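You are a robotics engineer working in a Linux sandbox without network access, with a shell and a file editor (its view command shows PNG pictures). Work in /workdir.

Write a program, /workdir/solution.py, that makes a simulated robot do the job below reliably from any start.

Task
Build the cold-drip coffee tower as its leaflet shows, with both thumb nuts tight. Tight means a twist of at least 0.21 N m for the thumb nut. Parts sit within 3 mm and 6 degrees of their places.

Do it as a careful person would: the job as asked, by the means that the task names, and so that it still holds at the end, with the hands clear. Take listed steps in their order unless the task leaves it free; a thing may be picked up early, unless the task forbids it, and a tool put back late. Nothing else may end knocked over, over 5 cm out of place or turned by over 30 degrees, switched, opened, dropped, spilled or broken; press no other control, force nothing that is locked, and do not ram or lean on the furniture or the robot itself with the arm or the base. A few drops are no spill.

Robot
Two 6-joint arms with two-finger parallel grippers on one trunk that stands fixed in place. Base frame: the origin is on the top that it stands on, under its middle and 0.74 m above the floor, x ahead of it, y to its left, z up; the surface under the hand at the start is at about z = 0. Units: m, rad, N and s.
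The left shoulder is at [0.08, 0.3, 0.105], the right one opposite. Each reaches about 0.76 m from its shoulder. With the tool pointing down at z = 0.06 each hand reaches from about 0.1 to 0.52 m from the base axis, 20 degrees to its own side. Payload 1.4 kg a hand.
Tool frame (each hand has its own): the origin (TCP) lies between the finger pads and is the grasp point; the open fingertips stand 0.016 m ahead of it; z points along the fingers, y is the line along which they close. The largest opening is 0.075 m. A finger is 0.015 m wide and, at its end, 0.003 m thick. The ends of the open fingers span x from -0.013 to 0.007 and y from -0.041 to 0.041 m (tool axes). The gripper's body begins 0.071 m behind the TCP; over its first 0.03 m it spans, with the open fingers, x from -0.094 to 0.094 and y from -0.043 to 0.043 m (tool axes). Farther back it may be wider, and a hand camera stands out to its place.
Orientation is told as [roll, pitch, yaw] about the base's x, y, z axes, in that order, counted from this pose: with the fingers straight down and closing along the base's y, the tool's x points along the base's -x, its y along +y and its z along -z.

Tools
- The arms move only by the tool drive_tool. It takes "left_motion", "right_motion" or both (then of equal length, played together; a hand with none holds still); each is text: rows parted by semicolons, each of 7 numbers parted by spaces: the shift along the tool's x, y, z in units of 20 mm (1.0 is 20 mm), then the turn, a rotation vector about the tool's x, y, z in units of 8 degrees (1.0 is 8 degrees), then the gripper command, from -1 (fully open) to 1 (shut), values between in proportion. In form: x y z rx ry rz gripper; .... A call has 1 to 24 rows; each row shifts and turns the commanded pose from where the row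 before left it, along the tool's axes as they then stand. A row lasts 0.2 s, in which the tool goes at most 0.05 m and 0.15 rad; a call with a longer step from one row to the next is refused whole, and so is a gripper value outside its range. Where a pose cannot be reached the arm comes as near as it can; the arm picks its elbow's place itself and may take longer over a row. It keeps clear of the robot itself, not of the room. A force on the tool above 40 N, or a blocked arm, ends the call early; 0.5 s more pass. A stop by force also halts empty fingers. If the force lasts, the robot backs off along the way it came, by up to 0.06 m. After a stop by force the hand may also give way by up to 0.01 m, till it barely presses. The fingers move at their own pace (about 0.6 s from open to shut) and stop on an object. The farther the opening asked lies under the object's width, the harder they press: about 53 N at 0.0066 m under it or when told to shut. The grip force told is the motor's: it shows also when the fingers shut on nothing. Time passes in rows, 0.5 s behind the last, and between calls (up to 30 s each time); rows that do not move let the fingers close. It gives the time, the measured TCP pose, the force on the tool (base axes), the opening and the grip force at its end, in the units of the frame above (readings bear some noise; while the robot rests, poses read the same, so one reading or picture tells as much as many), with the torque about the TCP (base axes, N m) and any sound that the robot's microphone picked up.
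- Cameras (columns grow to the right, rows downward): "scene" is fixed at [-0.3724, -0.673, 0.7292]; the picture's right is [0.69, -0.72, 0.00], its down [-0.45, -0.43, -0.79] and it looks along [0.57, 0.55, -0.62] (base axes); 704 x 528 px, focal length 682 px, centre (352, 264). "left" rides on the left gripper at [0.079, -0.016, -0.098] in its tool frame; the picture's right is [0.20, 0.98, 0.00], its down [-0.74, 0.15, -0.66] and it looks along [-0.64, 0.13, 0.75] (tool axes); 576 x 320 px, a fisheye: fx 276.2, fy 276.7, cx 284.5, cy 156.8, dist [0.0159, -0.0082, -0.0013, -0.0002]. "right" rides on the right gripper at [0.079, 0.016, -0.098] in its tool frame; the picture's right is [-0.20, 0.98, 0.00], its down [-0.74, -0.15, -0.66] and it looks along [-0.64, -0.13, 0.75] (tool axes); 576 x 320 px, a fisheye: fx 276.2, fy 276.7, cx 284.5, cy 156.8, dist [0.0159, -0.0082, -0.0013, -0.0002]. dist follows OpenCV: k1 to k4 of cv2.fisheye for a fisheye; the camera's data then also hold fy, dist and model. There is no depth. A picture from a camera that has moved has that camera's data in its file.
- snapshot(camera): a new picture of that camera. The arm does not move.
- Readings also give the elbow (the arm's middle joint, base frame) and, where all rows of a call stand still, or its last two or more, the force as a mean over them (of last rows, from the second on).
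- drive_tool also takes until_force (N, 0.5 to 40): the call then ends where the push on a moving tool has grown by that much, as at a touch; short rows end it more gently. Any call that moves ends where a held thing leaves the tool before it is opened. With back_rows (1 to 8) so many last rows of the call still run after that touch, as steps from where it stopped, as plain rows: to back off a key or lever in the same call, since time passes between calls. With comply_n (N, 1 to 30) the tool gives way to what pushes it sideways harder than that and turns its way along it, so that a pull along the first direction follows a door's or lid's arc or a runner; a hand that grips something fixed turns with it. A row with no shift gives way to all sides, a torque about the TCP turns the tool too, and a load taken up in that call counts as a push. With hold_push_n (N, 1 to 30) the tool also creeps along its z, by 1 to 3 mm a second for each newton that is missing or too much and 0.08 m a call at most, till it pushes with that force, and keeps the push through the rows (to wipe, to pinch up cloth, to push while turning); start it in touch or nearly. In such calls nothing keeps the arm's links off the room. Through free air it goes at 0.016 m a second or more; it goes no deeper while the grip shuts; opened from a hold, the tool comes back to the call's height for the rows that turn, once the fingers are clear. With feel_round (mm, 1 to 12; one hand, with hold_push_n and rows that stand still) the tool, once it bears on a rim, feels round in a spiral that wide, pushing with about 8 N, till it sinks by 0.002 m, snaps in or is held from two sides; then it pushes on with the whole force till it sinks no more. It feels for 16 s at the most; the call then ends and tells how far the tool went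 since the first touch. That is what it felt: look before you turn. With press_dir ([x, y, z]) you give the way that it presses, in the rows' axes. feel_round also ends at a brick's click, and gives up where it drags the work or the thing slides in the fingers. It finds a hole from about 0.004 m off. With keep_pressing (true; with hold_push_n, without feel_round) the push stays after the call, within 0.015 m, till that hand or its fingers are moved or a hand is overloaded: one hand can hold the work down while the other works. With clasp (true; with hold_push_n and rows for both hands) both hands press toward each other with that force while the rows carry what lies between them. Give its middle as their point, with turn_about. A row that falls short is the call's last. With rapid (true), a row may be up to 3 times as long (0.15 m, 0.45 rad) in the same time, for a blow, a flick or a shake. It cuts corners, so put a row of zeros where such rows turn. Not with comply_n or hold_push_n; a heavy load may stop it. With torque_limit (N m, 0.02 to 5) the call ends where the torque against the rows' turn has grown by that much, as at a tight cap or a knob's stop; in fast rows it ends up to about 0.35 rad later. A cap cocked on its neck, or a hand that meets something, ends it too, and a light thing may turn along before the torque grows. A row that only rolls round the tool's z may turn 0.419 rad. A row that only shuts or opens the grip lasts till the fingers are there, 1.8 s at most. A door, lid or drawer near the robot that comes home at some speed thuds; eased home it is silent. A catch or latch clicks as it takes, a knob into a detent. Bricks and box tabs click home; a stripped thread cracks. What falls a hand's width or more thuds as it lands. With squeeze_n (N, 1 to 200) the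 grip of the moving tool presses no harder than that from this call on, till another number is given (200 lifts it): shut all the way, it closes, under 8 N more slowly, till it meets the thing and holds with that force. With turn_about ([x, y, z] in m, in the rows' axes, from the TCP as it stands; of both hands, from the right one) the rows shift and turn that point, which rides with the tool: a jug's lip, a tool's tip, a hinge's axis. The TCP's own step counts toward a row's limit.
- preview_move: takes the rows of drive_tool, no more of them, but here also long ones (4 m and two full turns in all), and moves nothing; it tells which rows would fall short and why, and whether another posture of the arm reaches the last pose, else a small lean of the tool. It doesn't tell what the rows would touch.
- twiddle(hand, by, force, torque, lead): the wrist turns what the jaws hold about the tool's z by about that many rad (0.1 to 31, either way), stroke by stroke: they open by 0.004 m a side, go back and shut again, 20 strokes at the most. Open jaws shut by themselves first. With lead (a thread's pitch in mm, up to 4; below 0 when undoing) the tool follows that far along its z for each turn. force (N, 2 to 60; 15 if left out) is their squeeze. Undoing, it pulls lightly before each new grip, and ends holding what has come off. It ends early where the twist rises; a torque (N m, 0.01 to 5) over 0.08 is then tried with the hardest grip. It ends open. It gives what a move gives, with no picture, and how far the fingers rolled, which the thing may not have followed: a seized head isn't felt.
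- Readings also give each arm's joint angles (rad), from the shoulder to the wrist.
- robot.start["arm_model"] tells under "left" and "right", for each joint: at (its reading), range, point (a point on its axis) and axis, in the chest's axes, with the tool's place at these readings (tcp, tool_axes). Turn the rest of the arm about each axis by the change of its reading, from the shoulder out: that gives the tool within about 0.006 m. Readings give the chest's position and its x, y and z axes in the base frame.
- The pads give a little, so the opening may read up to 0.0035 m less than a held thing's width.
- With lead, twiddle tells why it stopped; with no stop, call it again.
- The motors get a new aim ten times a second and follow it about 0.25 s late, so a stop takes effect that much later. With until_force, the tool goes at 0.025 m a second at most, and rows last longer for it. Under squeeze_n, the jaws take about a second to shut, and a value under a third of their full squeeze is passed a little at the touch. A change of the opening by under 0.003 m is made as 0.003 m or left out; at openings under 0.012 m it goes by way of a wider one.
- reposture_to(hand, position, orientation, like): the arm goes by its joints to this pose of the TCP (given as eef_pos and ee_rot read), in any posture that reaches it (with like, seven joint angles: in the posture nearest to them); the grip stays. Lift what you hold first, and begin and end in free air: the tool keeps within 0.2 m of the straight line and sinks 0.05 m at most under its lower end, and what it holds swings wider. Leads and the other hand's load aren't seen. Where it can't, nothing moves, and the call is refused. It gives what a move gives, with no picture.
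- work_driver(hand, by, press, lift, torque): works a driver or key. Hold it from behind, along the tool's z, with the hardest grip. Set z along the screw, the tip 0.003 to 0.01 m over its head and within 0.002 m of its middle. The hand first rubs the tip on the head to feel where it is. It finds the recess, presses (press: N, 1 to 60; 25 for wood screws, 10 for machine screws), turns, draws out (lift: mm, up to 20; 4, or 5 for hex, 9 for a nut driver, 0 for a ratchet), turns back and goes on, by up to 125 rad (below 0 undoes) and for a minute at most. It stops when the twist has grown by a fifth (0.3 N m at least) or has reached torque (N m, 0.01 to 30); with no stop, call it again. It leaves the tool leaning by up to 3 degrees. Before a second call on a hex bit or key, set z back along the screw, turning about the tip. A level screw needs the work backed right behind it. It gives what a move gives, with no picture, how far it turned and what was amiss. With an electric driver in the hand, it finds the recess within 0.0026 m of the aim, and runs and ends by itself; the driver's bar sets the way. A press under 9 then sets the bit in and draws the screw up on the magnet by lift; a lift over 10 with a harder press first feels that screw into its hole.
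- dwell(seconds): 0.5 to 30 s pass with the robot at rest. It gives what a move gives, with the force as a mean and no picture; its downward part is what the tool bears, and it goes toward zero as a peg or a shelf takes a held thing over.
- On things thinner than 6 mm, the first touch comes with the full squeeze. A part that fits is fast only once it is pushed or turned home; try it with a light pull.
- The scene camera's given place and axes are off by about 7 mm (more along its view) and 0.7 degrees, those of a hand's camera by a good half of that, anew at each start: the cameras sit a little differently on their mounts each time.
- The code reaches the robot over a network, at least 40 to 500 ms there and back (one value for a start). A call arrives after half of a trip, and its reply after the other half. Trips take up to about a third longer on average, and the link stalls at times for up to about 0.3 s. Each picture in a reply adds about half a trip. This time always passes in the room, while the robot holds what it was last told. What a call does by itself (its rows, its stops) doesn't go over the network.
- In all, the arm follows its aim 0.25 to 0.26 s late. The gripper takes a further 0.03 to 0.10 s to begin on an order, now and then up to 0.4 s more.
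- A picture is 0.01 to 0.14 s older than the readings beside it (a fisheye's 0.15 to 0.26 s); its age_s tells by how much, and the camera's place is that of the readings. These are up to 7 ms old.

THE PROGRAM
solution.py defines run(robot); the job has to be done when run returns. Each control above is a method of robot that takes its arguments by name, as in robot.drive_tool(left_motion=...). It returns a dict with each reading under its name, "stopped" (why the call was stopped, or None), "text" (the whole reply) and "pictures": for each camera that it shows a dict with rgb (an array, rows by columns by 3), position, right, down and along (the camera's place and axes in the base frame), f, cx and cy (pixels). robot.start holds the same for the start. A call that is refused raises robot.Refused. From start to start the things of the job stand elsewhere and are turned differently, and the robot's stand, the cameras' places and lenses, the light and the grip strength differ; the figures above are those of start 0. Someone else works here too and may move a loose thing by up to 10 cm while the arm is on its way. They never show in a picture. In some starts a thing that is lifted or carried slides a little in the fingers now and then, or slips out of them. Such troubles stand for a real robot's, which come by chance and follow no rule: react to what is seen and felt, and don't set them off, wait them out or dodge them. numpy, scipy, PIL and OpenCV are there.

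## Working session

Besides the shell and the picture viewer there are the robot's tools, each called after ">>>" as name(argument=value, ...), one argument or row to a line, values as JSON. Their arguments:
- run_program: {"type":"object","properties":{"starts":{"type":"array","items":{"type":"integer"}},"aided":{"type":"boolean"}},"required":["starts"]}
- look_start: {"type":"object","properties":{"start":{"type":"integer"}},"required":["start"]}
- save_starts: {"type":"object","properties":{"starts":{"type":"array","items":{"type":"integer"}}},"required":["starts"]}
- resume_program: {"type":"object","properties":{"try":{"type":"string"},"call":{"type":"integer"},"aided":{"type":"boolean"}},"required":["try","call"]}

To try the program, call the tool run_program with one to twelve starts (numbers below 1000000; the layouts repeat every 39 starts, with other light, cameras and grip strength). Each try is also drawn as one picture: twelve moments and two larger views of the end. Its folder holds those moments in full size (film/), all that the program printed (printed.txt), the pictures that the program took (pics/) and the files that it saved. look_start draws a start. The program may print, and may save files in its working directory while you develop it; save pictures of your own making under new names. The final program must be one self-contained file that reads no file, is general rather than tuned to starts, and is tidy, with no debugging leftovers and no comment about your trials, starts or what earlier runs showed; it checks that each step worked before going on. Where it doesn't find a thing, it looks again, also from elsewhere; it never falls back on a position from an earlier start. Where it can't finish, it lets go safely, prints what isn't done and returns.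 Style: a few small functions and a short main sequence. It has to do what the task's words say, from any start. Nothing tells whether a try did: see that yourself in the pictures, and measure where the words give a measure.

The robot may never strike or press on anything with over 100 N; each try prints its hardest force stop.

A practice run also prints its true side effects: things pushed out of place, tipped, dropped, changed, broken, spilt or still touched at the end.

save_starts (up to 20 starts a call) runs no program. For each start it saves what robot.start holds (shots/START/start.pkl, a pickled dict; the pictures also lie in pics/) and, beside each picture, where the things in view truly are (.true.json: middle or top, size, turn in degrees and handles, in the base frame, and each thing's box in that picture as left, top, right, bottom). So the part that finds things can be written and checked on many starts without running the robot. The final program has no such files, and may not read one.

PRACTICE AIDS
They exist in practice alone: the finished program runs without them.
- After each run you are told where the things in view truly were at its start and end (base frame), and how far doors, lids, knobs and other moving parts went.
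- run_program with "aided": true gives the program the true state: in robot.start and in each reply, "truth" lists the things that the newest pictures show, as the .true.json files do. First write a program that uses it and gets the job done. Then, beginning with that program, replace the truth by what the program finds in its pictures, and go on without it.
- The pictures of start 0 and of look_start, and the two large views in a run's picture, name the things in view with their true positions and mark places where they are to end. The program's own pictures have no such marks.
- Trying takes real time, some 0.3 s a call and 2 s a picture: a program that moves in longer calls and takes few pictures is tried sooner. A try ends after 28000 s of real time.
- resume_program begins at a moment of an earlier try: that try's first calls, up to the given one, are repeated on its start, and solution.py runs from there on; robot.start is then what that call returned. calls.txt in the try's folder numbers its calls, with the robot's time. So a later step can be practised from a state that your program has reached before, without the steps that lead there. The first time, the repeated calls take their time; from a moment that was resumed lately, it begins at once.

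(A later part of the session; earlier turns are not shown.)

```bash
cd /workdir; cat src/a_geo.py src/b_shapes.py src/c_arm.py
```

```text
"""Builds the cold-drip coffee tower of the leaflet with two arms and their hand cameras.

A survey calibrates the arms and finds the parts. A Kalman filter then keeps the arms' errors and
every pose up to date from the outlines seen in each picture, and each step is planned against
those poses, carried out and checked by eye. Poses are 4 x 4 matrices; units are m, rad and N.
"""
from collections import namedtuple
from contextlib import suppress
from functools import cached_property, lru_cache
from itertools import islice

import cv2
import numpy as np
from scipy import ndimage, sparse
from scipy.linalg import block_diag
from scipy.optimize import nnls
from scipy.spatial import ConvexHull
from scipy.spatial.transform import Rotation

MM = 1e-3
DEG = np.pi / 180
norm = np.linalg.norm
inv = np.linalg.inv


class Trouble(Exception):
    """A step did not work."""


class Stopped(Trouble):
    """A move ended early."""


# ---------------------------------------------------------------- poses and kinematics

def shift(x=0., y=0., z=0.):
    offset = np.stack(np.broadcast_arrays(x, y, z), -1)
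    pose = np.tile(np.eye(4), offset.shape[:-1] + (1, 1))
    pose[..., :3, 3] = offset
    return pose


def spin(axis, angle):
    pose = np.tile(np.eye(4), np.shape(angle) + (1, 1))
    i, j = (axis + 1) % 3, (axis + 2) % 3
    pose[..., i, i] = pose[..., j, j] = np.cos(angle)
    pose[..., j, i], pose[..., i, j] = np.sin(angle), -np.sin(angle)
    return pose


def nudge(step):
    """The pose of a shift and a rotation vector."""
    pose = shift(*step.T[:3])
    pose[..., :3, :3] = Rotation.from_rotvec(step[..., 3:]).as_matrix()
    return pose


def step_of(pose):
    return np.concatenate([pose[..., :3, 3], Rotation.from_matrix(pose[..., :3, :3]).as_rotvec()], -1)


def carry(pose, points):
    return points @ np.swapaxes(pose[..., :3, :3], -1, -2) + pose[..., None, :3, 3]


def unit(vectors):
    return vectors / (norm(vectors, axis=-1, keepdims=True) + 1e-12)


def adjoint(pose):
    """Maps a small step in the pose's own axes to the same motion in the outer frame."""
    turn = pose[:3, :3]
    return np.block([[turn, np.cross(pose[:3, 3], turn.T).T], [np.zeros((3, 3)), turn]])


DOWN = np.diag([-1., 1, -1, 1])
SIDES = {'left': 1, 'right': -1}
LINKS = [(shift(), 2), (shift(.02), 1), (shift(z=.264), 1), (shift(-.06, 0, .245), 1),
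         (shift(z=.074), 0), (shift(), 2)]
TCP = shift(.044, 0, .1663)
LOW = np.array([-2.5, -1.536, .035, -1.536, -1.536, -2.059])
HIGH = np.array([2.5, 2.059, 3.054, 1.536, 1.536, 2.059])


def pointing(heading, tilt):
    """The tool's axes with the fingers leaning from straight down by tilt, toward heading."""
    return spin(2, heading) @ spin(1, -np.asarray(tilt)) @ DOWN


def frames(stand, q):
    """The frames of the six joints and, last, the tool, for an arm on this stand."""
    chain = [stand]
    for (link, axis), angle in zip(LINKS, np.moveaxis(q, -1, 0)):
        chain.append(chain[-1] @ link @ spin(axis, angle))
    return chain[1:] + [chain[-1] @ TCP]


def solve(stand, pose):
    """The joint angles of a tool pose; nan where it is too far away."""
    pose = inv(stand) @ pose
    x, y, z = np.moveaxis((pose @ inv(TCP))[..., :3, 3], -1, 0)
    swing = np.arctan2(y, x)
    wrist = spin(2, -swing) @ pose
    pitch = np.arctan2(wrist[..., 0, 2], wrist[..., 2, 2]) % (2 * np.pi)
    out, up = np.hypot(x, y) - .02 - .074 * np.sin(pitch), z - .074 * np.cos(pitch)
    upper, fore = .264, np.hypot(.06, .245)
    cosine = (out ** 2 + up ** 2 - upper ** 2 - fore ** 2) / (2 * upper * fore)
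    bend = np.arccos(np.where(abs(cosine) < 1, cosine, np.nan))
    shoulder = np.arctan2(out, up) - np.arctan2(fore * np.sin(bend), upper + fore * cosine)
    elbow = bend + np.arctan2(.06, .245)
    return np.stack([swing, shoulder, elbow, pitch - shoulder - elbow,
                     -np.arcsin(np.clip(wrist[..., 1, 2], -1, 1)),
                     np.arctan2(wrist[..., 1, 0], wrist[..., 1, 1])], -1)


def twists(stand, q):
    """The motion in the base frame for a unit turn of each joint, as columns."""
    return np.stack([adjoint(frame)[:, 3 + axis] for frame, (_, axis) in zip(frames(stand, q), LINKS)], 1)


# ---------------------------------------------------------------- shapes

def span(a, b, c):
    """Where a t^2 + 2 b t + c is negative."""
    root = np.sqrt(np.where(b * b > a * c, b * b - a * c, np.nan))
    return (-b - root) / a, (-b + root) / a


class Solid:
    """A simple body with a colour and points all over its surface."""

    @cached_property
    def ball(self):
        centre = (self.points.min(0) + self.points.max(0)) / 2
        return centre, 1.03 * norm(self.points - centre, axis=1).max()


class Round(Solid):
    """A cylinder along z with an optional bore, given in mm."""

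    def __init__(self, colour, radius, low, high, bore=0., x=0.):
        self.colour = colour
        self.radius, self.low, self.high, self.bore, self.x = np.array([radius, low, high, bore, x]) * MM
        levels = np.linspace(self.low, self.high, 2 + int((high - low) / 8))
        self.points = np.vstack([self.circle(self.radius, z, 8 * MM)[0] for z in levels])

    def circle(self, radius, z, gap):
        angle = np.linspace(0, 2 * np.pi, 4 * max(2, int(1.6 * radius / gap)), endpoint=False)
        cos, sin = np.cos(angle), np.sin(angle)
        return np.array([self.x + radius * cos, radius * sin, z + 0 * cos]).T, np.array([-sin, cos, 0 * cos]).T

    def distance(self, points):
        out = np.hypot(points[:, 0] - self.x, points[:, 1])
        side = np.maximum(out - self.radius, self.bore - out if self.bore else -1)
        end = np.maximum(self.low - points[:, 2], points[:, 2] - self.high)
        return np.where((side > 0) & (end > 0), np.hypot(side, end), np.maximum(side, end))

    def hit(self, eye, rays):
        flat = eye[:2] - [self.x, 0]
        a, b, c = (rays[:, :2] ** 2).sum(1) + 1e-12, rays[:, :2] @ flat, flat @ flat
        ends = (np.array([[self.low], [self.high]]) - eye[2]) / (rays[:, 2] + 1e-12)
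        near, far = span(a, b, c - self.radius ** 2)
        near, far = np.maximum(near, ends.min(0)), np.minimum(far, ends.max(0))
        if self.bore:
            enter, leave = span(a, b, c - self.bore ** 2)
            near = np.where((enter < near) & (near < leave), leave, near)
        return np.where((near < far) & (near > 0), near, np.inf)

    def edges(self, eye, gap):
        """Points and directions of the rims and sides that the eye sees; a brass top mirrors the room at a low angle."""
        mirrors = self.colour == 'brass' and self.radius > 5 * MM and 0 < unit(eye - [self.x, 0, self.high])[2] < .35
        lines = [self.circle(r, z, gap) for r in (self.radius, self.bore) if r for z in (self.low, self.high)[:2 - mirrors]]
        bearing = np.arctan2(eye[1], eye[0] - self.x)
        half = np.arccos(min(1, self.radius / np.hypot(eye[0] - self.x, eye[1])))
        sides = [[(self.x + self.radius * np.cos(angle), self.radius * np.sin(angle), z) for z in (self.low, self.high)]
                 for angle in (bearing - half, bearing + half)]
        return lines + [segments(np.array(sides), gap)]


def segments(ends, gap):
    """Points along some straight lines, and the lines' directions there."""
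    ways = ends[:, 1] - ends[:, 0]
    counts = 1 + (norm(ways, axis=1) / gap).astype(int)
    line = np.repeat(np.arange(len(ends)), counts)
    parts = (np.cumsum(counts)[line] - np.arange(len(line)) - .5) / counts[line]
    return ends[line, 0] + parts[:, None] * ways[line], unit(ways)[line]


class Hull(Solid):
    """The convex hull of corners given in mm."""

    def __init__(self, colour, corners):
        self.colour = colour
        hull = ConvexHull(np.array(corners) * MM)
        self.planes = np.unique(hull.equations.round(7), axis=0)
        self.lines = np.array([hull.points[np.intersect1d(hull.simplices[i], hull.simplices[j])]
                               for i, others in enumerate(hull.neighbors) for j in others
                               if i < j and hull.equations[i, :3] @ hull.equations[j, :3] < .999])
        grid = np.mgrid[tuple(slice(a, b, 8 * MM) for a, b in zip(hull.min_bound, hull.max_bound + 8 * MM))]
        grid = grid.reshape(3, -1).T
        heights = grid @ self.planes[:, :3].T + self.planes[:, 3]
        faces = grid - heights.max(1)[:, None] * self.planes[heights.argmax(1), :3]
        faces = faces[(abs(heights.max(1)) < 4.1 * MM) & (self.distance(faces) < 1e-6)]
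        self.points = np.vstack([hull.points, faces, segments(self.lines, 8 * MM)[0]])

    def distance(self, points):
        return (self.planes[:, :3] @ points.T + self.planes[:, 3:]).max(0)

    def hit(self, eye, rays):
        slope = self.planes[:, :3] @ rays.T + 1e-12
        reach = -(self.planes[:, :3] @ eye + self.planes[:, 3])[:, None] / slope
        near, far = np.where(slope < 0, reach, -np.inf).max(0), np.where(slope > 0, reach, np.inf).min(0)
        return np.where((near < far) & (near > 0), near, np.inf)

    def edges(self, eye, gap):
        return [segments(self.lines, gap)]


def box(colour, xs, ys, zs, bevels=((0, 0, 0),)):
    """A box whose corners are drawn in by each of the bevels."""
    return Hull(colour, [(xs[i] + dx * (1 - 2 * i), ys[j] + dy * (1 - 2 * j), zs[k] + dz * (1 - 2 * k))
                         for i, j, k in np.ndindex(2, 2, 2) for dx, dy, dz in bevels])


class Thing:
    """Solids that move as one. The pose is in the base frame, or in the tool's while an arm holds it."""

    def __init__(self, kind, pose, solids=None):
        self.kind, self.local, self.holder = kind, pose, None
        self.rested, self.missed, self.unclear = None, 0, False
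        self.solids = solids or SHAPES[kind]
        self.points = np.vstack([solid.points for solid in self.solids])
        self.middle = (self.points.min(0) + self.points.max(0)) / 2
        self.radius = 1.03 * norm(self.points - self.middle, axis=1).max()

    @property
    def pose(self):
        return self.holder.pose @ self.local if self.holder else self.local

    @property
    def centre(self):
        return carry(self.pose, self.middle[None])[0]

    def distance(self, points):
        inside = carry(inv(self.pose), points)
        return np.min([solid.distance(inside) for solid in self.solids], 0)

    def meet(self, eye, rays):
        """How far rays in the thing's own frame go till they meet it, and the colour there."""
        reach, colour = np.full(len(rays), np.inf), np.full(len(rays), -1)
        for solid in self.solids:
            centre, radius = solid.ball
            clear = (centre - eye) @ (centre - eye) - radius ** 2
            near = np.flatnonzero(rays @ (centre - eye) > (clear ** .5 if clear > 0 else -np.inf))
            if len(near):
                met = solid.hit(eye, rays[near])
                first = met < reach[near]
                reach[near[first]], colour[near[first]] = met[first], COLOURS.index(solid.colour)
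        return reach, colour


# Each thing has its origin under its middle, and z along its axis.
SHAPES = {
    'table': [box('table', (-200, 640), (-700, 700), (-30, 0))],
    'board': [box('blue', (-164, 164), (-429.3, 429.3), (9.9, 10)), box('table', (-165, 165), (-430, 430), (0, 9.9))]
             + [box('vague', (42, 112), ys, (10, 32)) for ys in ((-229, -216), (-172, -159))]
             + [box('vague', xs, (-216, -172), (10, 32)) for xs in ((42, 55), (99, 112))]
             + [box('vague', (x - 3, x + 3), (y - 3, y + 3), (10, 22)) for x in (-100, -35) for y in (-170, -230)],
    'base': [box('vague', (-99, 99), (-54.2, 54.2), (0, 7)),
             box('wood', (-100, 100), (-55, 55), (6, 25), 1.5 * (1 - np.eye(3))), Round('vague', 36.5, 24, 28, 30)]
            + [Round('brass', *part, x=x) for x in (-75, 75) for part in ((4, 25, 216.5), (3, 216.5, 219))],
    'carafe': [Round('glass', 29, 0, 66, 27), Round('glass', 27.5, 0, 3), Round('orange', 29.6, 45.5, 59.5, 28.9)],
    'tube': [Round('dark', 9, 0, 80, 4.5)],
    'shelf': [Round('wood', 36, 0, 10, 21.5)] + [box('wood', xs, (-14, 14), (0, 10), 3.5 * np.eye(3)[:2]) for xs in ((-90, -28), (28, 90))],
    'grounds': [Round('glass', 20, 0, 16), Round('glass', 26, 16, 54, 24)],
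    'strainer': [Round('steel', 21.5, 0, 3), Round('steel', 21.7, 3, 45.5, 19.5)],
    'flask': [Round('brass', 2.5, 0, 4), Round('brass', 7, 4, 10.5), Round('glass', 20, 10.5, 20.5), Round('glass', 29, 20.5, 78.5, 27)],
    'lid': [Round('wood', 25, 0, 7), Round('wood', 29, 7, 14), Round('brass', 9, 14, 28), Round('brass', 7, 28, 30)],
    'nut': [Round('brass', 8, 0, 4, 4), Round('brass', 13.8, 4, 14, 4)],
    'leaflet': [Hull('paper', [(x, y, z) for x, z in ((-97, 0), (-97, 12), (25, 265), (50, 265), (97, 0)) for y in (-210, 210)])],
    'foot': [box('vague', (-42, 42), (-104, 104), (0, 22)), Round('vague', 48, 22, 140)],
    'mast': [Round('vague', 52, 0, 110), Round('vague', 35, 110, 900)],
}


def finger(side, opening):
    """The tip and the root of a finger, from cuts across it: z, least x and thickness."""
    cuts = [(16, -9, 3), (-22, -40, 13), (-60, -94, 27)]
    return [Hull('dark', [(x, side * (opening / 2 + y), z) for z, back, thick in pair
                          for x in (7, back) for y in (0, thick)]) for pair in zip(cuts, cuts[1:])]


@lru_cache(None)
def hand(side, opening):
    """The solids of a gripper in its tool frame, for an opening in mm."""
    eye = -18 * side
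    stalk = [(x, y + dy, z + dz) for x, y, z in ((-15, 0, -125), (88, eye, -113)) for dy in (-6, 6) for dz in (-6, 6)]
    return finger(1, opening) + finger(-1, opening) + [
        box('dark', (-96, 9), (-43, 43), (-88, -60)), box('dark', (-97, -17), (-28, 28), (-112, -88)),
        Round('dark', 31, -200, -88, x=-44), Hull('dark', stalk),
        box('dark', (76, 102), (eye - 13, eye + 13), (-124, -98))]


def limb(joint, start, end, radius):
    """A link as a rod between two points (x, z) of a joint's frame, in mm."""
    dx, dz = np.subtract(end, start)
    return joint, shift(start[0] * MM, 0, start[1] * MM) @ spin(1, np.arctan2(dx, dz)), Round('dark', radius, -25, np.hypot(dx, dz) + 25)


LIMBS = [limb(1, (0, 0), (0, 264), 45), limb(2, (0, 0), (-60, 50), 45), limb(2, (-60, 50), (-60, 245), 40),
         limb(3, (0, 0), (-50, 70), 40), limb(3, (-65, 74), (0, 74), 35)]


# ---------------------------------------------------------------- the arms

OPEN, SHUT = .075, .004
# How far each joint trails its command, unloaded and for each N m; the links' weights and their places.
DRAG = np.array([[7, 3, 5, 11, 11.5, 14.5], [0, 2.3, 2.3, 4.5, 12, 0]]) * 1e-3
WEIGHTS = [(0, 0, 0, 0), (9.8, 0, 0, .13), (8.8, -.06, 0, .13), (4.4, -.04, 0, .06), (3.9, 0, 0, .03), (6.9, .005, 0, .08)]
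# How far an arm may truly be from its readings: joint offsets, backlash, sag, a slowly changing
# rest, the shift and turn of its stand, and those of the camera on its mount.
SPREAD = np.r_[.02, .02, .03, .04, .04, .04, [.003] * 6, 1e-5, .03, .03, .06, .1, .3,
               [.001] * 6, [.003] * 3, .015, .02, 1e-5, [.003] * 3, [.005] * 3]
WOBBLE, STAND, MOUNT = slice(18, 24), slice(24, 30), slice(30, 36)


class Arm:
    """One arm: its readings, its last command, and what is known of its friction and errors."""

    def __init__(self, name, start):
        self.name, self.side = name, SIDES[name]
        self.plan = shift(.06, .3 * self.side, .105)
        self.errors, self.held, self.opening, self.aim = np.zeros(len(SPREAD)), None, OPEN, None
        self.leads, self.way, self.gains, self.grasp = np.zeros((2, 6)), np.zeros(6), np.ones(3, np.float32), None
        self.read(start)
        picture = start['pictures'][name]
        camera = shift(*picture['position'])
        camera[:3, :3] = Rotation.from_matrix(np.c_[picture['right'], picture['down'], picture['along']]).as_matrix()
        self.mount = inv(self.pose) @ camera

    def read(self, reply):
        told = shift(*reply[self.name + '_eef_pos'])
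        told[:3, :3] = Rotation.from_euler('xyz', reply[self.name + '_ee_rot']).as_matrix()
        self.reading = solve(self.plan, told @ DOWN)
        self.aim = self.reading if self.aim is None else self.aim
        self.width = reply[self.name + '_gripper_width']
        self.force, self.torque = reply[self.name + '_force'], reply[self.name + '_wrist_torque']
        self.correct()

    def error_map(self, q, lead):
        """The joints' errors for a unit of each of the arm's error terms."""
        motion = twists(self.plan, q)
        centre = carry(frames(self.plan, q)[-1], np.array([[-.04, 0, -.1]]))[0]
        weight = -(motion[2] + np.cross(motion[3:].T, centre)[:, 2])
        return np.hstack([np.eye(6), np.diag(-np.tanh(lead / .004)), np.diag(weight), np.eye(6)])

    def correct(self):
        """Works out the true joint angles and tool pose from the readings."""
        self.map = self.error_map(self.reading, self.aim - self.reading)
        self.q = self.reading + self.map @ self.errors[:WOBBLE.stop]
        self.stand = self.plan @ nudge(self.errors[STAND])
        self.pose = frames(self.stand, self.q)[-1]

    @property
    def camera(self):
        """The camera's pose in the tool frame."""
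        return self.mount @ nudge(self.errors[MOUNT])

    def slack(self, q):
        """How far true joint angles are inside their useful ranges; -1 where there are none."""
        bend, q = q[..., 2], q - self.errors[:6]
        out = .02 + .264 * np.sin(q[..., 1]) + .252 * np.sin(q[..., 1] + bend - .24) + .074 * np.sin(q[..., 1:4].sum(-1))
        return np.nan_to_num(np.min([np.minimum(q - LOW, HIGH - q).min(-1), bend - .5, 2.75 - bend, 4 * out - .15], 0), nan=-1)

    def drag(self, q):
        """The lead that the command needs to move each joint down, and up."""
        chain, motion = frames(self.plan, q), twists(self.plan, q)
        moments = [weight * carry(frame, np.array([place]))[0] for frame, (weight, *place) in zip(chain, WEIGHTS)]
        beyond = np.cumsum(np.c_[moments, np.array(WEIGHTS)[:, 0]][::-1], 0)[::-1]
        load = motion[2] * beyond[:, 3] + np.cross(motion[3:].T, beyond[:, :3])[:, 2]
        return np.outer([-1, 1], DRAG[0] + DRAG[1] * abs(load)) + self.leads

    def command(self, q, lead):
        """The command that holds the joints at true angles with this lead."""
        return np.clip(q + lead - self.error_map(q, lead) @ self.errors[:WOBBLE.stop], LOW + .025, HIGH - .025)

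    def aims(self, path):
        """The commands that take the joints along a true path in spite of their friction."""
        lead, last, out = self.aim - self.reading, self.q, []
        for q in path:
            moving = np.clip(lead + 10 * (q - last), *self.drag(q))
            lead, self.way = np.where(abs(q - last) > 1e-5, moving, lead), np.where(abs(q - last) > 1e-5, np.sign(q - last), self.way)
            out.append(self.command(q, lead))
            last = q
        return out

    def spaced(self, aims):
        """These commands, with more between them wherever a step is too long for a row."""
        out = [self.aim]
        for aim in aims:
            step = step_of(inv(frames(self.plan, out[-1])[-1]) @ frames(self.plan, aim)[-1])
            out.extend(np.linspace(out[-1], aim, 2 + int(max(norm(step[:3]) / .047, norm(step[3:]) / .14)))[1:])
        return out[1:]

    def learn(self, moved, gain):
        """Takes the friction that the joints showed in the last free move into the next ones."""
        surprise = self.aim - self.reading - self.drag(self.q)
        self.leads += gain * np.clip(surprise, -.012, .012) * (moved & (np.outer([-1, 1], self.way) > 0))

    def rows(self, aims):
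        """The text of drive_tool for these commands."""
        poses = frames(self.plan, np.array([self.aim] + list(aims)))[-1]
        steps = step_of(inv(poses[:-1]) @ poses[1:]) / np.repeat([.02, 8 * DEG], 3)
        return '; '.join(' '.join('%.6f' % value for value in [*step, 1 - 2 * self.opening / OPEN]) for step in steps)

    def things(self, q=None, opening=None):
        """The arm's gripper and links as things in the way."""
        chain = frames(self.stand, self.q if q is None else q)
        gripper = Thing('hand', chain[-1], hand(self.side, round((opening or self.width) / MM)))
        return [gripper] + [Thing('link', chain[joint] @ pose, [solid]) for joint, pose, solid in LIMBS]


def paced(path, pace=1.):
    """Samples a dense joint path at the rate of rows, easing in and out."""
    poses = frames(shift(), path)[-1]
    steps = step_of(inv(poses[:-1]) @ poses[1:])
    cost = np.max([norm(steps[:, :3], axis=1) / .04, norm(steps[:, 3:], axis=1) / .11,
                   abs(np.diff(path, axis=0)).max(1) / .16], 0)
    along = np.r_[0, np.cumsum(cost / pace + 1e-9)]
    beat = np.arange(int(along[-1]) + 4)
    speed = np.minimum(np.minimum((beat + 1) / 3, ((len(beat) - beat) / 4) ** 2), 1)
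    marks = np.cumsum(speed) / speed.sum() * along[-1]
    return np.stack([np.interp(marks, along, joint) for joint in path.T], 1)


def between(a, b, gap=.03):
    return np.linspace(a, b, 2 + int(abs(b - a).max() / gap))


def straight(arm, start, end, gap=.004):
    """The joint path of a straight move of the tool."""
    step = step_of(inv(start) @ end)
    count = 2 + int(max(norm(step[:3]), .1 * norm(step[3:])) / gap)
    return solve(arm.stand, np.array([start @ nudge(step * part) for part in np.linspace(0, 1, count)]))


# ---------------------------------------------------------------- keeping clear

class Space:
    """Tells how much room an arm has to spare, with its fingers at any of some openings and with a load."""
    FAR, BERTH = .025, .055

    def __init__(self, arm, things, openings, load=()):
        self.arm, self.solids, self.floor = arm, [], min(.01, arm.slack(arm.q) - .02)
        for thing in things:
            berth = self.BERTH * (thing.kind in ('hand', 'link'))
            for solid in thing.solids:
                points = carry(thing.pose, solid.points)
                self.solids.append((solid, inv(thing.pose), berth, points.min(0) - self.FAR - berth, points.max(0) + self.FAR + berth))
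        points = np.vstack([solid.points for opening in openings for solid in hand(arm.side, round(opening / MM))] + list(load))
        margins = np.minimum(.001 + .06 * np.hypot(points[:, 0], points[:, 2] - .012), .007)
        cells = np.where(margins < .003, .002, np.where(margins < .006, .007, .011))[:, None]
        chosen = np.unique(np.c_[(points / cells).round(), cells], axis=0, return_index=True)[1]
        self.points, self.margins = points[chosen], margins[chosen]
        self.balls = [(joint, carry(pose, np.linspace([0, 0, 0], [0, 0, solid.high + solid.low], 2 + int(solid.high / .035))),
                       solid.radius + .005) for joint, pose, solid in LIMBS]

    def room(self, points, margins):
        """The least distance of each set of points from the things, less the points' margins."""
        flat, reach = points.reshape(-1, 3), np.max(margins)
        columns, least = flat.T.copy(), np.minimum(flat[:, 2], self.FAR + reach)
        lowest, highest = columns.min(1) - reach, columns.max(1) + reach
        for solid, into, berth, low, high in self.solids:
            if (lowest < high).all() and (highest > low).all():
                near = np.flatnonzero(((columns > low[:, None] - reach) & (columns < high[:, None] + reach)).all(0))
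                least[near] = np.minimum(least[near], solid.distance(carry(into, flat[near])) - berth)
        return (least.reshape(points.shape[:-1]) - margins).min(-1)

    def __call__(self, q):
        shape, q = np.shape(q)[:-1], np.reshape(q, (-1, 6))
        out = np.full(len(q), -1.)
        able = np.flatnonzero(self.arm.slack(q) > self.floor)
        for part in (able[i:i + 40] for i in range(0, len(able), 40)):
            chain = frames(self.arm.stand, q[part])
            points = carry(chain[-1], self.points)
            links = [self.room(carry(chain[joint], centres), radius) for joint, centres, radius in self.balls]
            x, y, z = np.moveaxis(carry(inv(chain[1]), points[:, ::5]), -1, 0)
            own = np.sqrt(x ** 2 + y ** 2 + (z - np.clip(z, -.02, .27)) ** 2).min(1) - .068
            foot = norm(points[:, ::5] - [.06, .3 * self.arm.side, .04], axis=-1).min(1) - .115
            out[part] = np.min([self.room(points, self.margins), own, foot] + links, 0)
        return out.reshape(shape)


def route(space, start, goal, rng):
    """Corners of a clear joint path, by growing a tree from either end."""
    ends = np.array([start, goal])
    rooms = space(ends)

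    def clear(a, b):
        path = between(a, b, .025)
        away = abs(path[:, None] - ends).max(-1)
        need = np.minimum((np.minimum(rooms, .003) - .001 + .05 * away).min(1), .012)
        return all((space(path[i::4]) >= need[i::4]).all() for i in range(min(4, len(path))))

    def branch(tree, q):
        node = min(tree, key=lambda node: norm(node[-1] - q))
        return node + [q] if clear(node[-1], q) else None

    trees = [[[start]], [[goal]]]
    path = [start, goal] if clear(start, goal) else None
    for attempt in range(1500):
        if path:
            break
        grown, other = trees[attempt % 2], trees[1 - attempt % 2]
        node = grown[rng.integers(len(grown))][-1]
        lifted = solve(space.arm.stand, shift(*rng.normal([0, 0, .07], .04)) @ frames(space.arm.stand, node)[-1])
        q = lifted if attempt % 3 == 0 else node + rng.normal([0, -.2, -.2, 0, 0, 0], .3) * rng.uniform(.2, 1.5)
        limb = space(q) > .005 and branch(grown, q)
        if limb:
            grown.append(limb)
            rest = branch(other, q)
            path = rest and (limb + rest[-2::-1])[::1 - 2 * (attempt % 2)]
    if not path:
        raise Trouble('no clear way for the %s arm' % space.arm.name)
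    corners = [0]
    while corners[-1] < len(path) - 1:
        corners.append(next(j for j in range(len(path) - 1, 0, -1) if j == corners[-1] + 1 or clear(path[corners[-1]], path[j])))
    return [path[i] for i in corners]
```

```bash
cd /workdir; cat src/f_rig.py src/h_plan.py
```

```text
# ---------------------------------------------------------------- the robot

# Joint angles of the left arm, mirrored for the right, from which the cameras cover the table.
SURVEY = np.array([
    [0, -.09, 1.25, 1.36, 0, 0], [-.6, -.3, 1.45, 1.35, -.1, -.8], [-.73, -.66, 1.79, 1.21, -.36, -1.61],
    [-.09, -.31, 1.66, 1.24, .46, -1.9], [.55, -.85, 1.98, 1.3, .57, -1.9], [1.18, -.52, 1.82, 1.4, .63, -1.9],
    [.7, -.23, 1.48, 1.47, .83, -1.9], [.7, -.45, 1.5, 1.4, .35, .1], [1.03, -.25, 1.47, 1.21, .2, 1.9],
    [.15, .11, 1.41, 1.47, -.77, 1.78], [-.06, -.61, 1.83, 1.27, -.7, 1.86], [-.89, -.71, 1.95, 1.43, -.69, 1.9],
    [-.99, -.33, 1.66, 1.47, -.61, 1.9], [-.47, -.27, 1.45, 1.35, -.07, .97]])
PARK = np.array([1.2, .4, 1, 1.35, 0, 0])


def mirrored(arm, q):
    return q * [arm.side, 1, 1, 1, arm.side, arm.side]


class Rig:
    """The robot and what it knows of the things around it."""

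    def __init__(self, robot):
        self.robot, self.rng = robot, np.random.default_rng(0)
        self.arms = [Arm(name, robot.start) for name in SIDES]
        self.things, self.support, self.covariance = [], {}, np.diag(np.tile(SPREAD, 2) ** 2)
        self.lost, self.setbacks = [], 0
        self.mast = Thing('mast', spin(1, -.2))
        self.fixed = [Thing('table', shift()), self.mast] + [Thing('foot', shift(.06, .3 * side)) for side in (1, -1)]

    def other(self, arm):
        return self.arms[arm is self.arms[0]]

    def one(self, kind):
        return next(thing for thing in self.things + self.lost if thing.kind == kind)

    def call(self, control, aims, **arguments):
        """Uses a control that leaves some arms with new commands, and takes in the readings."""
        try:
            reply = getattr(self.robot, control)(**arguments)
        except self.robot.Refused as refusal:
            raise Stopped(refusal) from None
        for number, arm in enumerate(self.arms):
            before, arm.aim = arm.reading, aims.get(arm, arm.aim)
            arm.read(reply)
            keep, wobble = np.exp(-norm(arm.reading - before) / .25), number * len(SPREAD) + np.r_[WOBBLE]
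            self.covariance[wobble] *= keep
            self.covariance[:, wobble] *= keep
            self.covariance[wobble, wobble] += (1 - keep ** 2) * SPREAD[WOBBLE] ** 2
            arm.errors[WOBBLE] *= keep
            arm.correct()
        return reply

    # ---- moving

    def drive(self, aims, **options):
        """Plays commands, given for each arm that moves."""
        aims = {arm: arm.spaced(each) for arm, each in aims.items()}
        length = max(map(len, aims.values()))
        for i in range(0, length, 24):
            parts = {arm: (each + each[-1:] * length)[i:min(i + 24, length)] for arm, each in aims.items()}
            rows = {arm.name + '_motion': arm.rows(part) for arm, part in parts.items()}
            reply = self.call('drive_tool', {arm: part[-1] for arm, part in parts.items()}, **rows, **options)
            if reply['stopped'] or any('out of reach' in key for key in reply):
                self.relax()
                raise Stopped(reply['stopped'] or 'a pose was out of reach')

    def relax(self):
        """Makes the places where the arms stand their commands; a stop of one arm resets those of both."""
        aims = {arm: np.clip(arm.reading, LOW + .005, HIGH - .005) for arm in self.arms}
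        for arm in self.arms:
            pose = frames(arm.plan, aims[arm])[-1] @ DOWN
            self.call('reposture_to', aims, hand=arm.name, position=pose[:3, 3].tolist(),
                      orientation=Rotation.from_matrix(pose[:3, :3]).as_euler('xyz').tolist())

    def follow(self, arm, *paths, pace=1., free=True, **options):
        """Takes an arm along dense joint paths, one after the other."""
        if not np.isfinite(np.vstack(paths)).all():
            raise Trouble('a pose is out of reach')
        path = np.vstack([paced(each, pace) for each in paths])
        self.drive({arm: arm.aims([*path, path[-1]])}, **options)
        if free:
            arm.learn(abs(path[-1] - path[max(-6, -len(path))]) > .01, .3)

    def slide(self, arm, goal, **options):
        self.follow(arm, straight(arm, arm.pose, goal), **options)

    def creep(self, arm, goal, points, tolerance):
        """Brings an arm the last millimetres to a tool pose, judged at some points, reversing few joints."""
        target = solve(arm.stand, goal)
        weights = [np.c_[np.eye(3), np.cross(point, np.eye(3))] * [[1], [1], [.4]] / len(points) ** .5 for point in points]
        effect = np.vstack(weights + [.04 * np.eye(6)[3:]]) @ twists(arm.stand, target)
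        levers, stuck = norm(effect, axis=0), np.zeros(6, bool)
        for _ in range(4):
            miss = effect @ (target - arm.q)
            if not norm(miss) > tolerance:
                break
            options = []
            for flips in np.ndindex(*[2] * 6):
                way = np.where(arm.way < 0, -1, 1) * (1 - 2 * np.array(flips))
                step, rest = nnls(np.vstack([effect * way, np.diag(.15 * levers)]), np.r_[miss, np.zeros(6)])
                options.append((np.hypot(rest, .0015 * norm(levers * flips)), step * way))
            step = min(options, key=lambda option: option[0])[1]
            step[abs(step) * levers < .05 * MM] = 0
            way, before = np.sign(step), arm.reading
            turned = np.where(way < 0, *arm.drag(arm.q)) - .002 * way
            lead = np.where(way * arm.way < 0, turned, arm.aim - arm.reading + .0015 * way * stuck)
            lead = np.clip(lead, *arm.drag(arm.q) + [[-.012], [.012]])
            arm.way = np.where(way, way, arm.way)
            self.drive({arm: [arm.command(arm.q + step, lead)] * 2})
            moved = (arm.reading - before) * way
            stuck = moved < .3 * abs(step)
            arm.learn(moved > .0012, .6)

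    def space(self, arm, openings=None, more=()):
        things = [thing for thing in self.things if thing is not arm.held]
        load = [carry(arm.held.local, arm.held.points)] if arm.held else []
        things += [self.mast] + self.other(arm).things() + list(more)
        return Space(arm, things, [arm.width] if openings is None else openings, load)

    def travel(self, arm, goal, opening=None):
        """Takes an arm to joint angles by a clear way; the fingers move only where they have room."""
        if opening and abs(opening - arm.opening) > MM:
            here, there = self.space(arm, np.linspace(arm.width, opening, 4))(np.array([arm.q, goal]))
            if here < .003:
                self.travel(arm, goal if there > .003 else mirrored(arm, PARK))
            self.grip(arm, opening)
        if abs(goal - arm.q).max() > .04:
            corners = route(self.space(arm), arm.q, goal, self.rng)
            self.follow(arm, *map(between, corners, corners[1:]))

    def grip(self, arm, opening, **options):
        arm.opening = opening
        self.drive({arm: [arm.aim]}, **options)

    # ---- seeing

    def snap(self, arm):
        return View(arm, self.robot.snapshot(camera=arm.name)['pictures'][arm.name], self.arms)

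    def survey(self):
        """Raises both hands and takes pictures from all round."""
        self.relax()
        views = []
        for q in [None, *SURVEY]:
            goals = {arm: arm.q - [0, 0, .65, 0, 0, 0] if q is None else mirrored(arm, q) for arm in self.arms}
            paths = {arm: paced(between(arm.q, goal)) for arm, goal in goals.items()}
            self.drive({arm: arm.aims([*path, path[-1]]) for arm, path in paths.items()})
            for arm in self.arms:
                arm.opening = SHUT
                if q is not None:
                    views.append(self.snap(arm))
        return views

    def doubt(self, thing, spread, frame=None, fresh=False):
        """Adds doubt about a thing's pose, in the axes of a frame given in its own; fresh forgets the old."""
        if thing not in self.things:
            self.things.append(thing)
            self.covariance = block_diag(self.covariance, np.zeros((6, 6)))
        own = 2 * len(SPREAD) + 6 * self.things.index(thing) + np.arange(6)
        if fresh:
            self.covariance[own] = self.covariance[:, own] = 0
        root = (np.eye(6) if frame is None else adjoint(frame)) * np.multiply(spread, [MM] * 3 + [DEG] * 3)
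        self.covariance[np.ix_(own, own)] += root @ root.T + 1e-12 * np.eye(6)

    def loosen(self, thing, amount, fresh=False):
        """Adds doubt in every direction, such that a thing's surface may be off by about so many mm."""
        angle = amount * MM / norm(thing.points - thing.middle, axis=1).mean() / DEG
        level = thing.pose[2, 2] > np.cos(DEG) and not fresh
        self.doubt(thing, np.array([amount] * 3 + [angle] * 3) * [1, 1, 1 - level / 2, 1 - .9 * level, 1 - .9 * level, 1], shift(*thing.middle), fresh)

    def lose(self, thing):
        """Forgets where a thing is."""
        own = 2 * len(SPREAD) + 6 * self.things.index(thing) + np.arange(6)
        self.covariance = np.delete(np.delete(self.covariance, own, 0), own, 1)
        if thing.holder in self.arms:
            thing.holder.held = None
        thing.local, thing.holder, thing.missed = thing.pose, None, 0
        self.things.remove(thing)
        self.lost.append(thing)

    def fasten(self, thing, holder):
        """Lets a thing ride on another from now on."""
        thing.local, thing.holder = inv(holder.pose) @ thing.pose, holder
        self.loosen(thing, .5, fresh=True)

    def absorb(self, views, rounds=4):
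        """Brings the arms' errors and all poses up to date with some pictures."""
        self.covariance, found = fit(views, self.things, self.things + self.fixed, self.arms, self.covariance, rounds)
        self.found = found  # DEV
        self.support = {thing: (count, max(coloured, .7 * sharp)) for thing, (count, coloured, sharp) in found.items()}

    def look(self, *arms, first=None):
        """Takes in a new picture from each of some hands, and notes the things that fail to show in them."""
        for thing in self.things:
            self.doubt(thing, (.1, .1, .03, .02, .02, .05))
        views = [self.snap(arm) for arm in arms]
        if first:
            first(views)
        self.absorb(views)
        for thing, (count, support) in self.support.items():
            thing.missed = max(0, thing.missed + min(count, 80) * (.25 - support))


# ---------------------------------------------------------------- planning

# The leaflet's steps. In mm on the base: where a part goes, the height at which it rests, the height at
# which it begins to fit closely, and how far it may slide home by itself; then the part that centres it.
Step = namedtuple('Step', 'kind x seat rim drop within')
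STEPS = [Step('carafe', 0, 25, 28, 0, None),
         Step('tube', -75, 25, 219, 45, None), Step('tube', 75, 25, 219, 45, None),
         Step('shelf', 0, 105, 219, 30, None),
         Step('grounds', 0, 99, 115, 0, None), Step('strainer', 0, 119.5, 153, 12, 'grounds'),
         Step('tube', -75, 115, 219, 20, None), Step('tube', 75, 115, 219, 20, None),
         Step('shelf', 0, 195, 219, 0, None),
         Step('nut', -75, 213, 219, 0, None), Step('nut', 75, 213, 219, 0, None),
         Step('flask', 0, 184.5, 194.5, 0, None), Step('lid', 0, 256, 263, 0, 'flask')]
# Ways to hold round parts, the best first. In mm: their width, the point of the fingers that meets their axis, and its heights.
HOLDS = {'carafe': [(58, 0, (36, 50, 20))], 'tube': [(18, 6, (65, 71)), (18, 12, (65,))], 'grounds': [(52, 0, (36, 44, 24))],
         'strainer': [(43.4, 7, (37, 42, 15))], 'flask': [(58, 0, (48, 62, 34))], 'lid': [(18, 9, (24, 27)), (58, 10, (11, 16))],
         'nut': [(27.6, 10, (10, 11.5, 13, 4, 1))]}
UP = np.array([0, 0, 1.])


class Seat(Thing):
    """A part as it would rest on the base or on the board."""

    def __init__(self, kind, holder, local, rim=0., drop=0.):
        super().__init__(kind, local)
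        self.holder, self.rim, self.drop = holder, rim, drop

    def above(self, height):
        """The shift that raises a pose square off the holder."""
        return shift(*self.holder.pose[:3, 2] * height)


def seat_of(rig, step):
    x, y = rig.one(step.within).local[:2, 3] / 2 if step.within else (step.x * MM, 0)
    return Seat(step.kind, rig.one('base'), shift(x, y, step.seat * MM), (step.rim - step.seat) * MM, step.drop * MM)


def free_seats(rig, thing, attitudes):
    """Places on the board with room all round, where a part can rest in one of some attitudes."""
    board, seats = rig.one('board'), []
    others = [other for other in rig.things if other not in (thing, board)] + [Thing('board', board.pose, board.solids[2:])]
    for x, y, yaw, which in rig.rng.uniform([-.15, -.41, -np.pi, 0], [.15, .41, np.pi, len(attitudes)], (500, 4)):
        local = shift(x, y) @ spin(2, yaw) @ attitudes[int(which)] @ shift(*-thing.middle)
        points = carry(local, thing.points)
        seat = Seat(thing.kind, board, shift(z=.01 - points[:, 2].min()) @ local)
        points = carry(seat.pose, thing.points[::3]) if (abs(points[:, :2]) < [.158, .42]).all() else None
        if points is not None and min(other.distance(points).min() for other in others) > .025:
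            seats.append(seat)
    return seats[:40]


def attitudes(kind):
    """The ways in which a part rests safely: the flask only lying, flat parts only upright."""
    return [spin(1, np.pi / 2)] if kind == 'flask' else [shift()] + [spin(1, np.pi / 2)] * (kind not in ('shelf', 'lid'))


def grasps(kind):
    """Tool poses in a part's own frame, with their costs, for each width between the fingers."""
    if kind == 'shelf':
        arms = [(x, 0, heading) for x in (46, 57) for heading in (0, np.pi)]
        ring = [(28.7 * np.cos(a), 28.7 * np.sin(a), a + side * np.pi / 2) for a in np.arange(50, 131, 10) * DEG for side in (-1, 1)]
        sets = [(28, 10, (10, 12), arms, 0), (16, 10, (10, 12), ring, 1)]
    else:
        sets = [(*hold, [(0, 0, 0)], 6 * rank) for rank, hold in enumerate(HOLDS[kind])]
    for width, depth, heights, spots, cost in sets:
        options = [(shift(x * MM, y * MM, z * MM) @ pointing(heading, tilt * DEG) @ shift(MM, 0, -depth * MM),
                    cost + abs(z / heights[0] - 1) * 3 + (tilt / 70) ** 2 + np.clip(-tilt / 15, 0, 3))
                   for x, y, heading in spots for z in heights for tilt in [*range(-100, 101, 5), *range(110, 151, 5), *range(-150, -109, 5)]]
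        yield width * MM, *map(np.array, zip(*options))


def turns(kind):
    """The turns about its axis that leave a part as it is."""
    return spin(2, np.arange(0, 360, 180 if kind == 'shelf' else 10) * DEG)


def spread(width):
    """The opening that clears a part."""
    return min(OPEN, width + (.013 if width < .017 else .02))


def backed(poses, distance):
    """Tool poses drawn back and up."""
    return shift(*np.moveaxis(distance * unit(UP - poses[..., :3, 2]), -1, 0)) @ poses


def tighter(space, poses, ease):
    """Lowers the ease of each way, which is 0 where it is blocked, to what these tool poses on it leave."""
    ease, open_ = ease.copy(), ease > 0
    q = solve(space.arm.stand, poses[open_])
    ease[open_] = np.minimum(ease[open_], np.maximum(np.minimum(space(q) / .003, (space.arm.slack(q) - .035) / .08), 0))
    return ease


def strain(ease):
    return np.where(ease > 0, 3 * np.exp(-ease), np.inf)


def pick_costs(space, tools):
    """What it costs to come to each tool pose, and to lift a part from there."""
    ease = np.full(tools.shape[:-2], 9.)
    for poses in tools, backed(tools, .02), backed(tools, .05), shift(z=.035) @ tools:
        ease = tighter(space, poses, ease)
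    return strain(ease)


def put_costs(space, tools, seat):
    """What it costs to lower a part to each tool pose at its seat, and how far above it to let go."""
    ease, best, drop = np.full(tools.shape[:-2], 9.), np.full(tools.shape[:-2], np.inf), np.zeros(tools.shape[:-2])
    top = seat.rim + .02
    for height in np.r_[np.linspace(top, seat.drop, 2 + int(top / .035))[:-1], np.linspace(seat.drop, 0, 1 + int(seat.drop / .0059))]:
        poses = seat.above(height) @ tools
        ease = tighter(space, poses, ease)
        if height <= seat.drop:
            cost = strain(tighter(space, backed(poses, .045), tighter(space, backed(poses, .02), ease))) + height / .012
            best, drop = np.minimum(best, cost), np.where(cost < best, height, drop)
    return best, drop


def lone_space(rig, arm, *openings, skip=()):
    """The room of an empty hand while the other arm is parked."""
    other = rig.other(arm)
    things = [thing for thing in rig.things if thing is not arm.held and thing not in skip]
    return Space(arm, things + [rig.mast] + other.things(mirrored(other, PARK), SHUT), openings)


Grasp = namedtuple('Grasp', 'cost arm thing pose width')


def best_grasps(rig, things, seat, skip=()):
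    """For each of the things, the cheapest way to take it such that it can be put in the seat; cheapest first."""
    best = {thing: Grasp(np.inf, None, thing, None, None) for thing in things}
    near = [thing for thing in things if norm(thing.centre - seat.centre) < .06]
    for arm in rig.arms:
        for width, poses, costs in grasps(seat.kind):
            turned = turns(seat.kind)[:, None] @ poses
            costs = costs + put_costs(lone_space(rig, arm, width, spread(width), skip=[*skip, *near]), seat.pose @ turned, seat)[0].min(0)
            turned, costs = turned[:, costs < np.inf], costs[costs < np.inf]
            for thing in things if len(costs) else ():
                total = costs + pick_costs(lone_space(rig, arm, spread(width), skip=skip), thing.pose @ turned)
                total += rig.rng.uniform(0, rig.setbacks, total.shape)
                index = np.unravel_index(total.argmin(), total.shape)
                if total[index] < best[thing].cost:
                    best[thing] = Grasp(total[index], arm, thing, turned[index], width)
    return sorted(best.values(), key=lambda grasp: grasp.cost)


def detour(rig, things, seat):
    """For a part that cannot go straight to its seat: a grasp, and a place to set it down and take it anew.

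    A part that is upside down is turned over as far as a hand can lean.
    """
    thing = things[rig.rng.integers(len(things))]
    lean = np.arccos(np.clip(thing.pose[2, 2], -1, 1))
    onward = best_grasps(rig, free_seats(rig, thing, [spin(1, lean - 80 * DEG)] if lean > 2.2 else attitudes(thing.kind)), seat, [thing])
    for later in sorted(onward, key=lambda grasp: 2 * min(grasp.cost, 30) + norm(grasp.thing.centre - thing.centre) / .1):
        grasp = best_grasps(rig, [thing], later.thing)[0]
        if grasp.cost < np.inf:
            return grasp, later.thing
    rig.lose(thing)
    raise Trouble('no way to take the %s' % seat.kind)


def vantage(rig, arm, points, keep_clear=(), across=UP, slope=.45):
    """Joint angles from which an arm's camera has a good view of some points, best at right angles to a line."""
    count, rng, middle = 20000, rig.rng, np.mean(points, 0)
    sight = unit(np.c_[rng.uniform(-.85, .85, count), rng.uniform(-.42, .15, count), np.ones(count)])
    reach = rng.uniform(.12, .42, count)
    tools = shift(*middle) @ pointing(rng.uniform(-np.pi, np.pi, count), rng.uniform(-.9, 1.1, count)) @ spin(0, rng.normal(0, .35, count))
    tools = tools @ shift(*-carry(arm.camera, sight * reach[:, None]).T)
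    q, cameras = solve(arm.stand, tools), tools @ arm.camera
    seen, lines = carry(inv(cameras), np.array(points)), unit(middle - cameras[:, :3, 3])
    cost = reach / .06 + ((lines[:, 2] + slope) / .27) ** 2 + np.nan_to_num(abs(q - arm.q).max(1))
    cost += 7 * (unit(lines[:, :2]) @ unit(across[:2])) ** 2
    cost += 3 * (abs(seen[..., :2]) > seen[..., 2:] * [1.2, .5]).any(-1).sum(1)
    order, space = np.argsort(cost), rig.space(arm, more=keep_clear)
    order = order[arm.slack(q[order]) > .06]
    order = np.array(list(islice((i for some in np.array_split(order, 60) for i in some[space(q[some]) > .012]), 50)))
    screens = [thing for thing in rig.things if thing.kind not in FIXTURES] + rig.other(arm).things()
    for i in order:
        eye, own = cameras[i, :3, 3], Thing('hand', tools[i], hand(arm.side, 4))
        rays = np.vstack([point + np.outer(np.linspace(.03, norm(eye - point) - .025, 30), unit(eye - point)) for point in points])
        gaps = np.min([thing.distance(rays) for thing in screens + [own]], 0).reshape(len(points), -1).min(1)
        cost[i] += 5 * np.clip(1 - gaps / .008, 0, 1).sum()
    return q[order[cost[order].argmin()]] if len(order) else mirrored(arm, PARK)
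```

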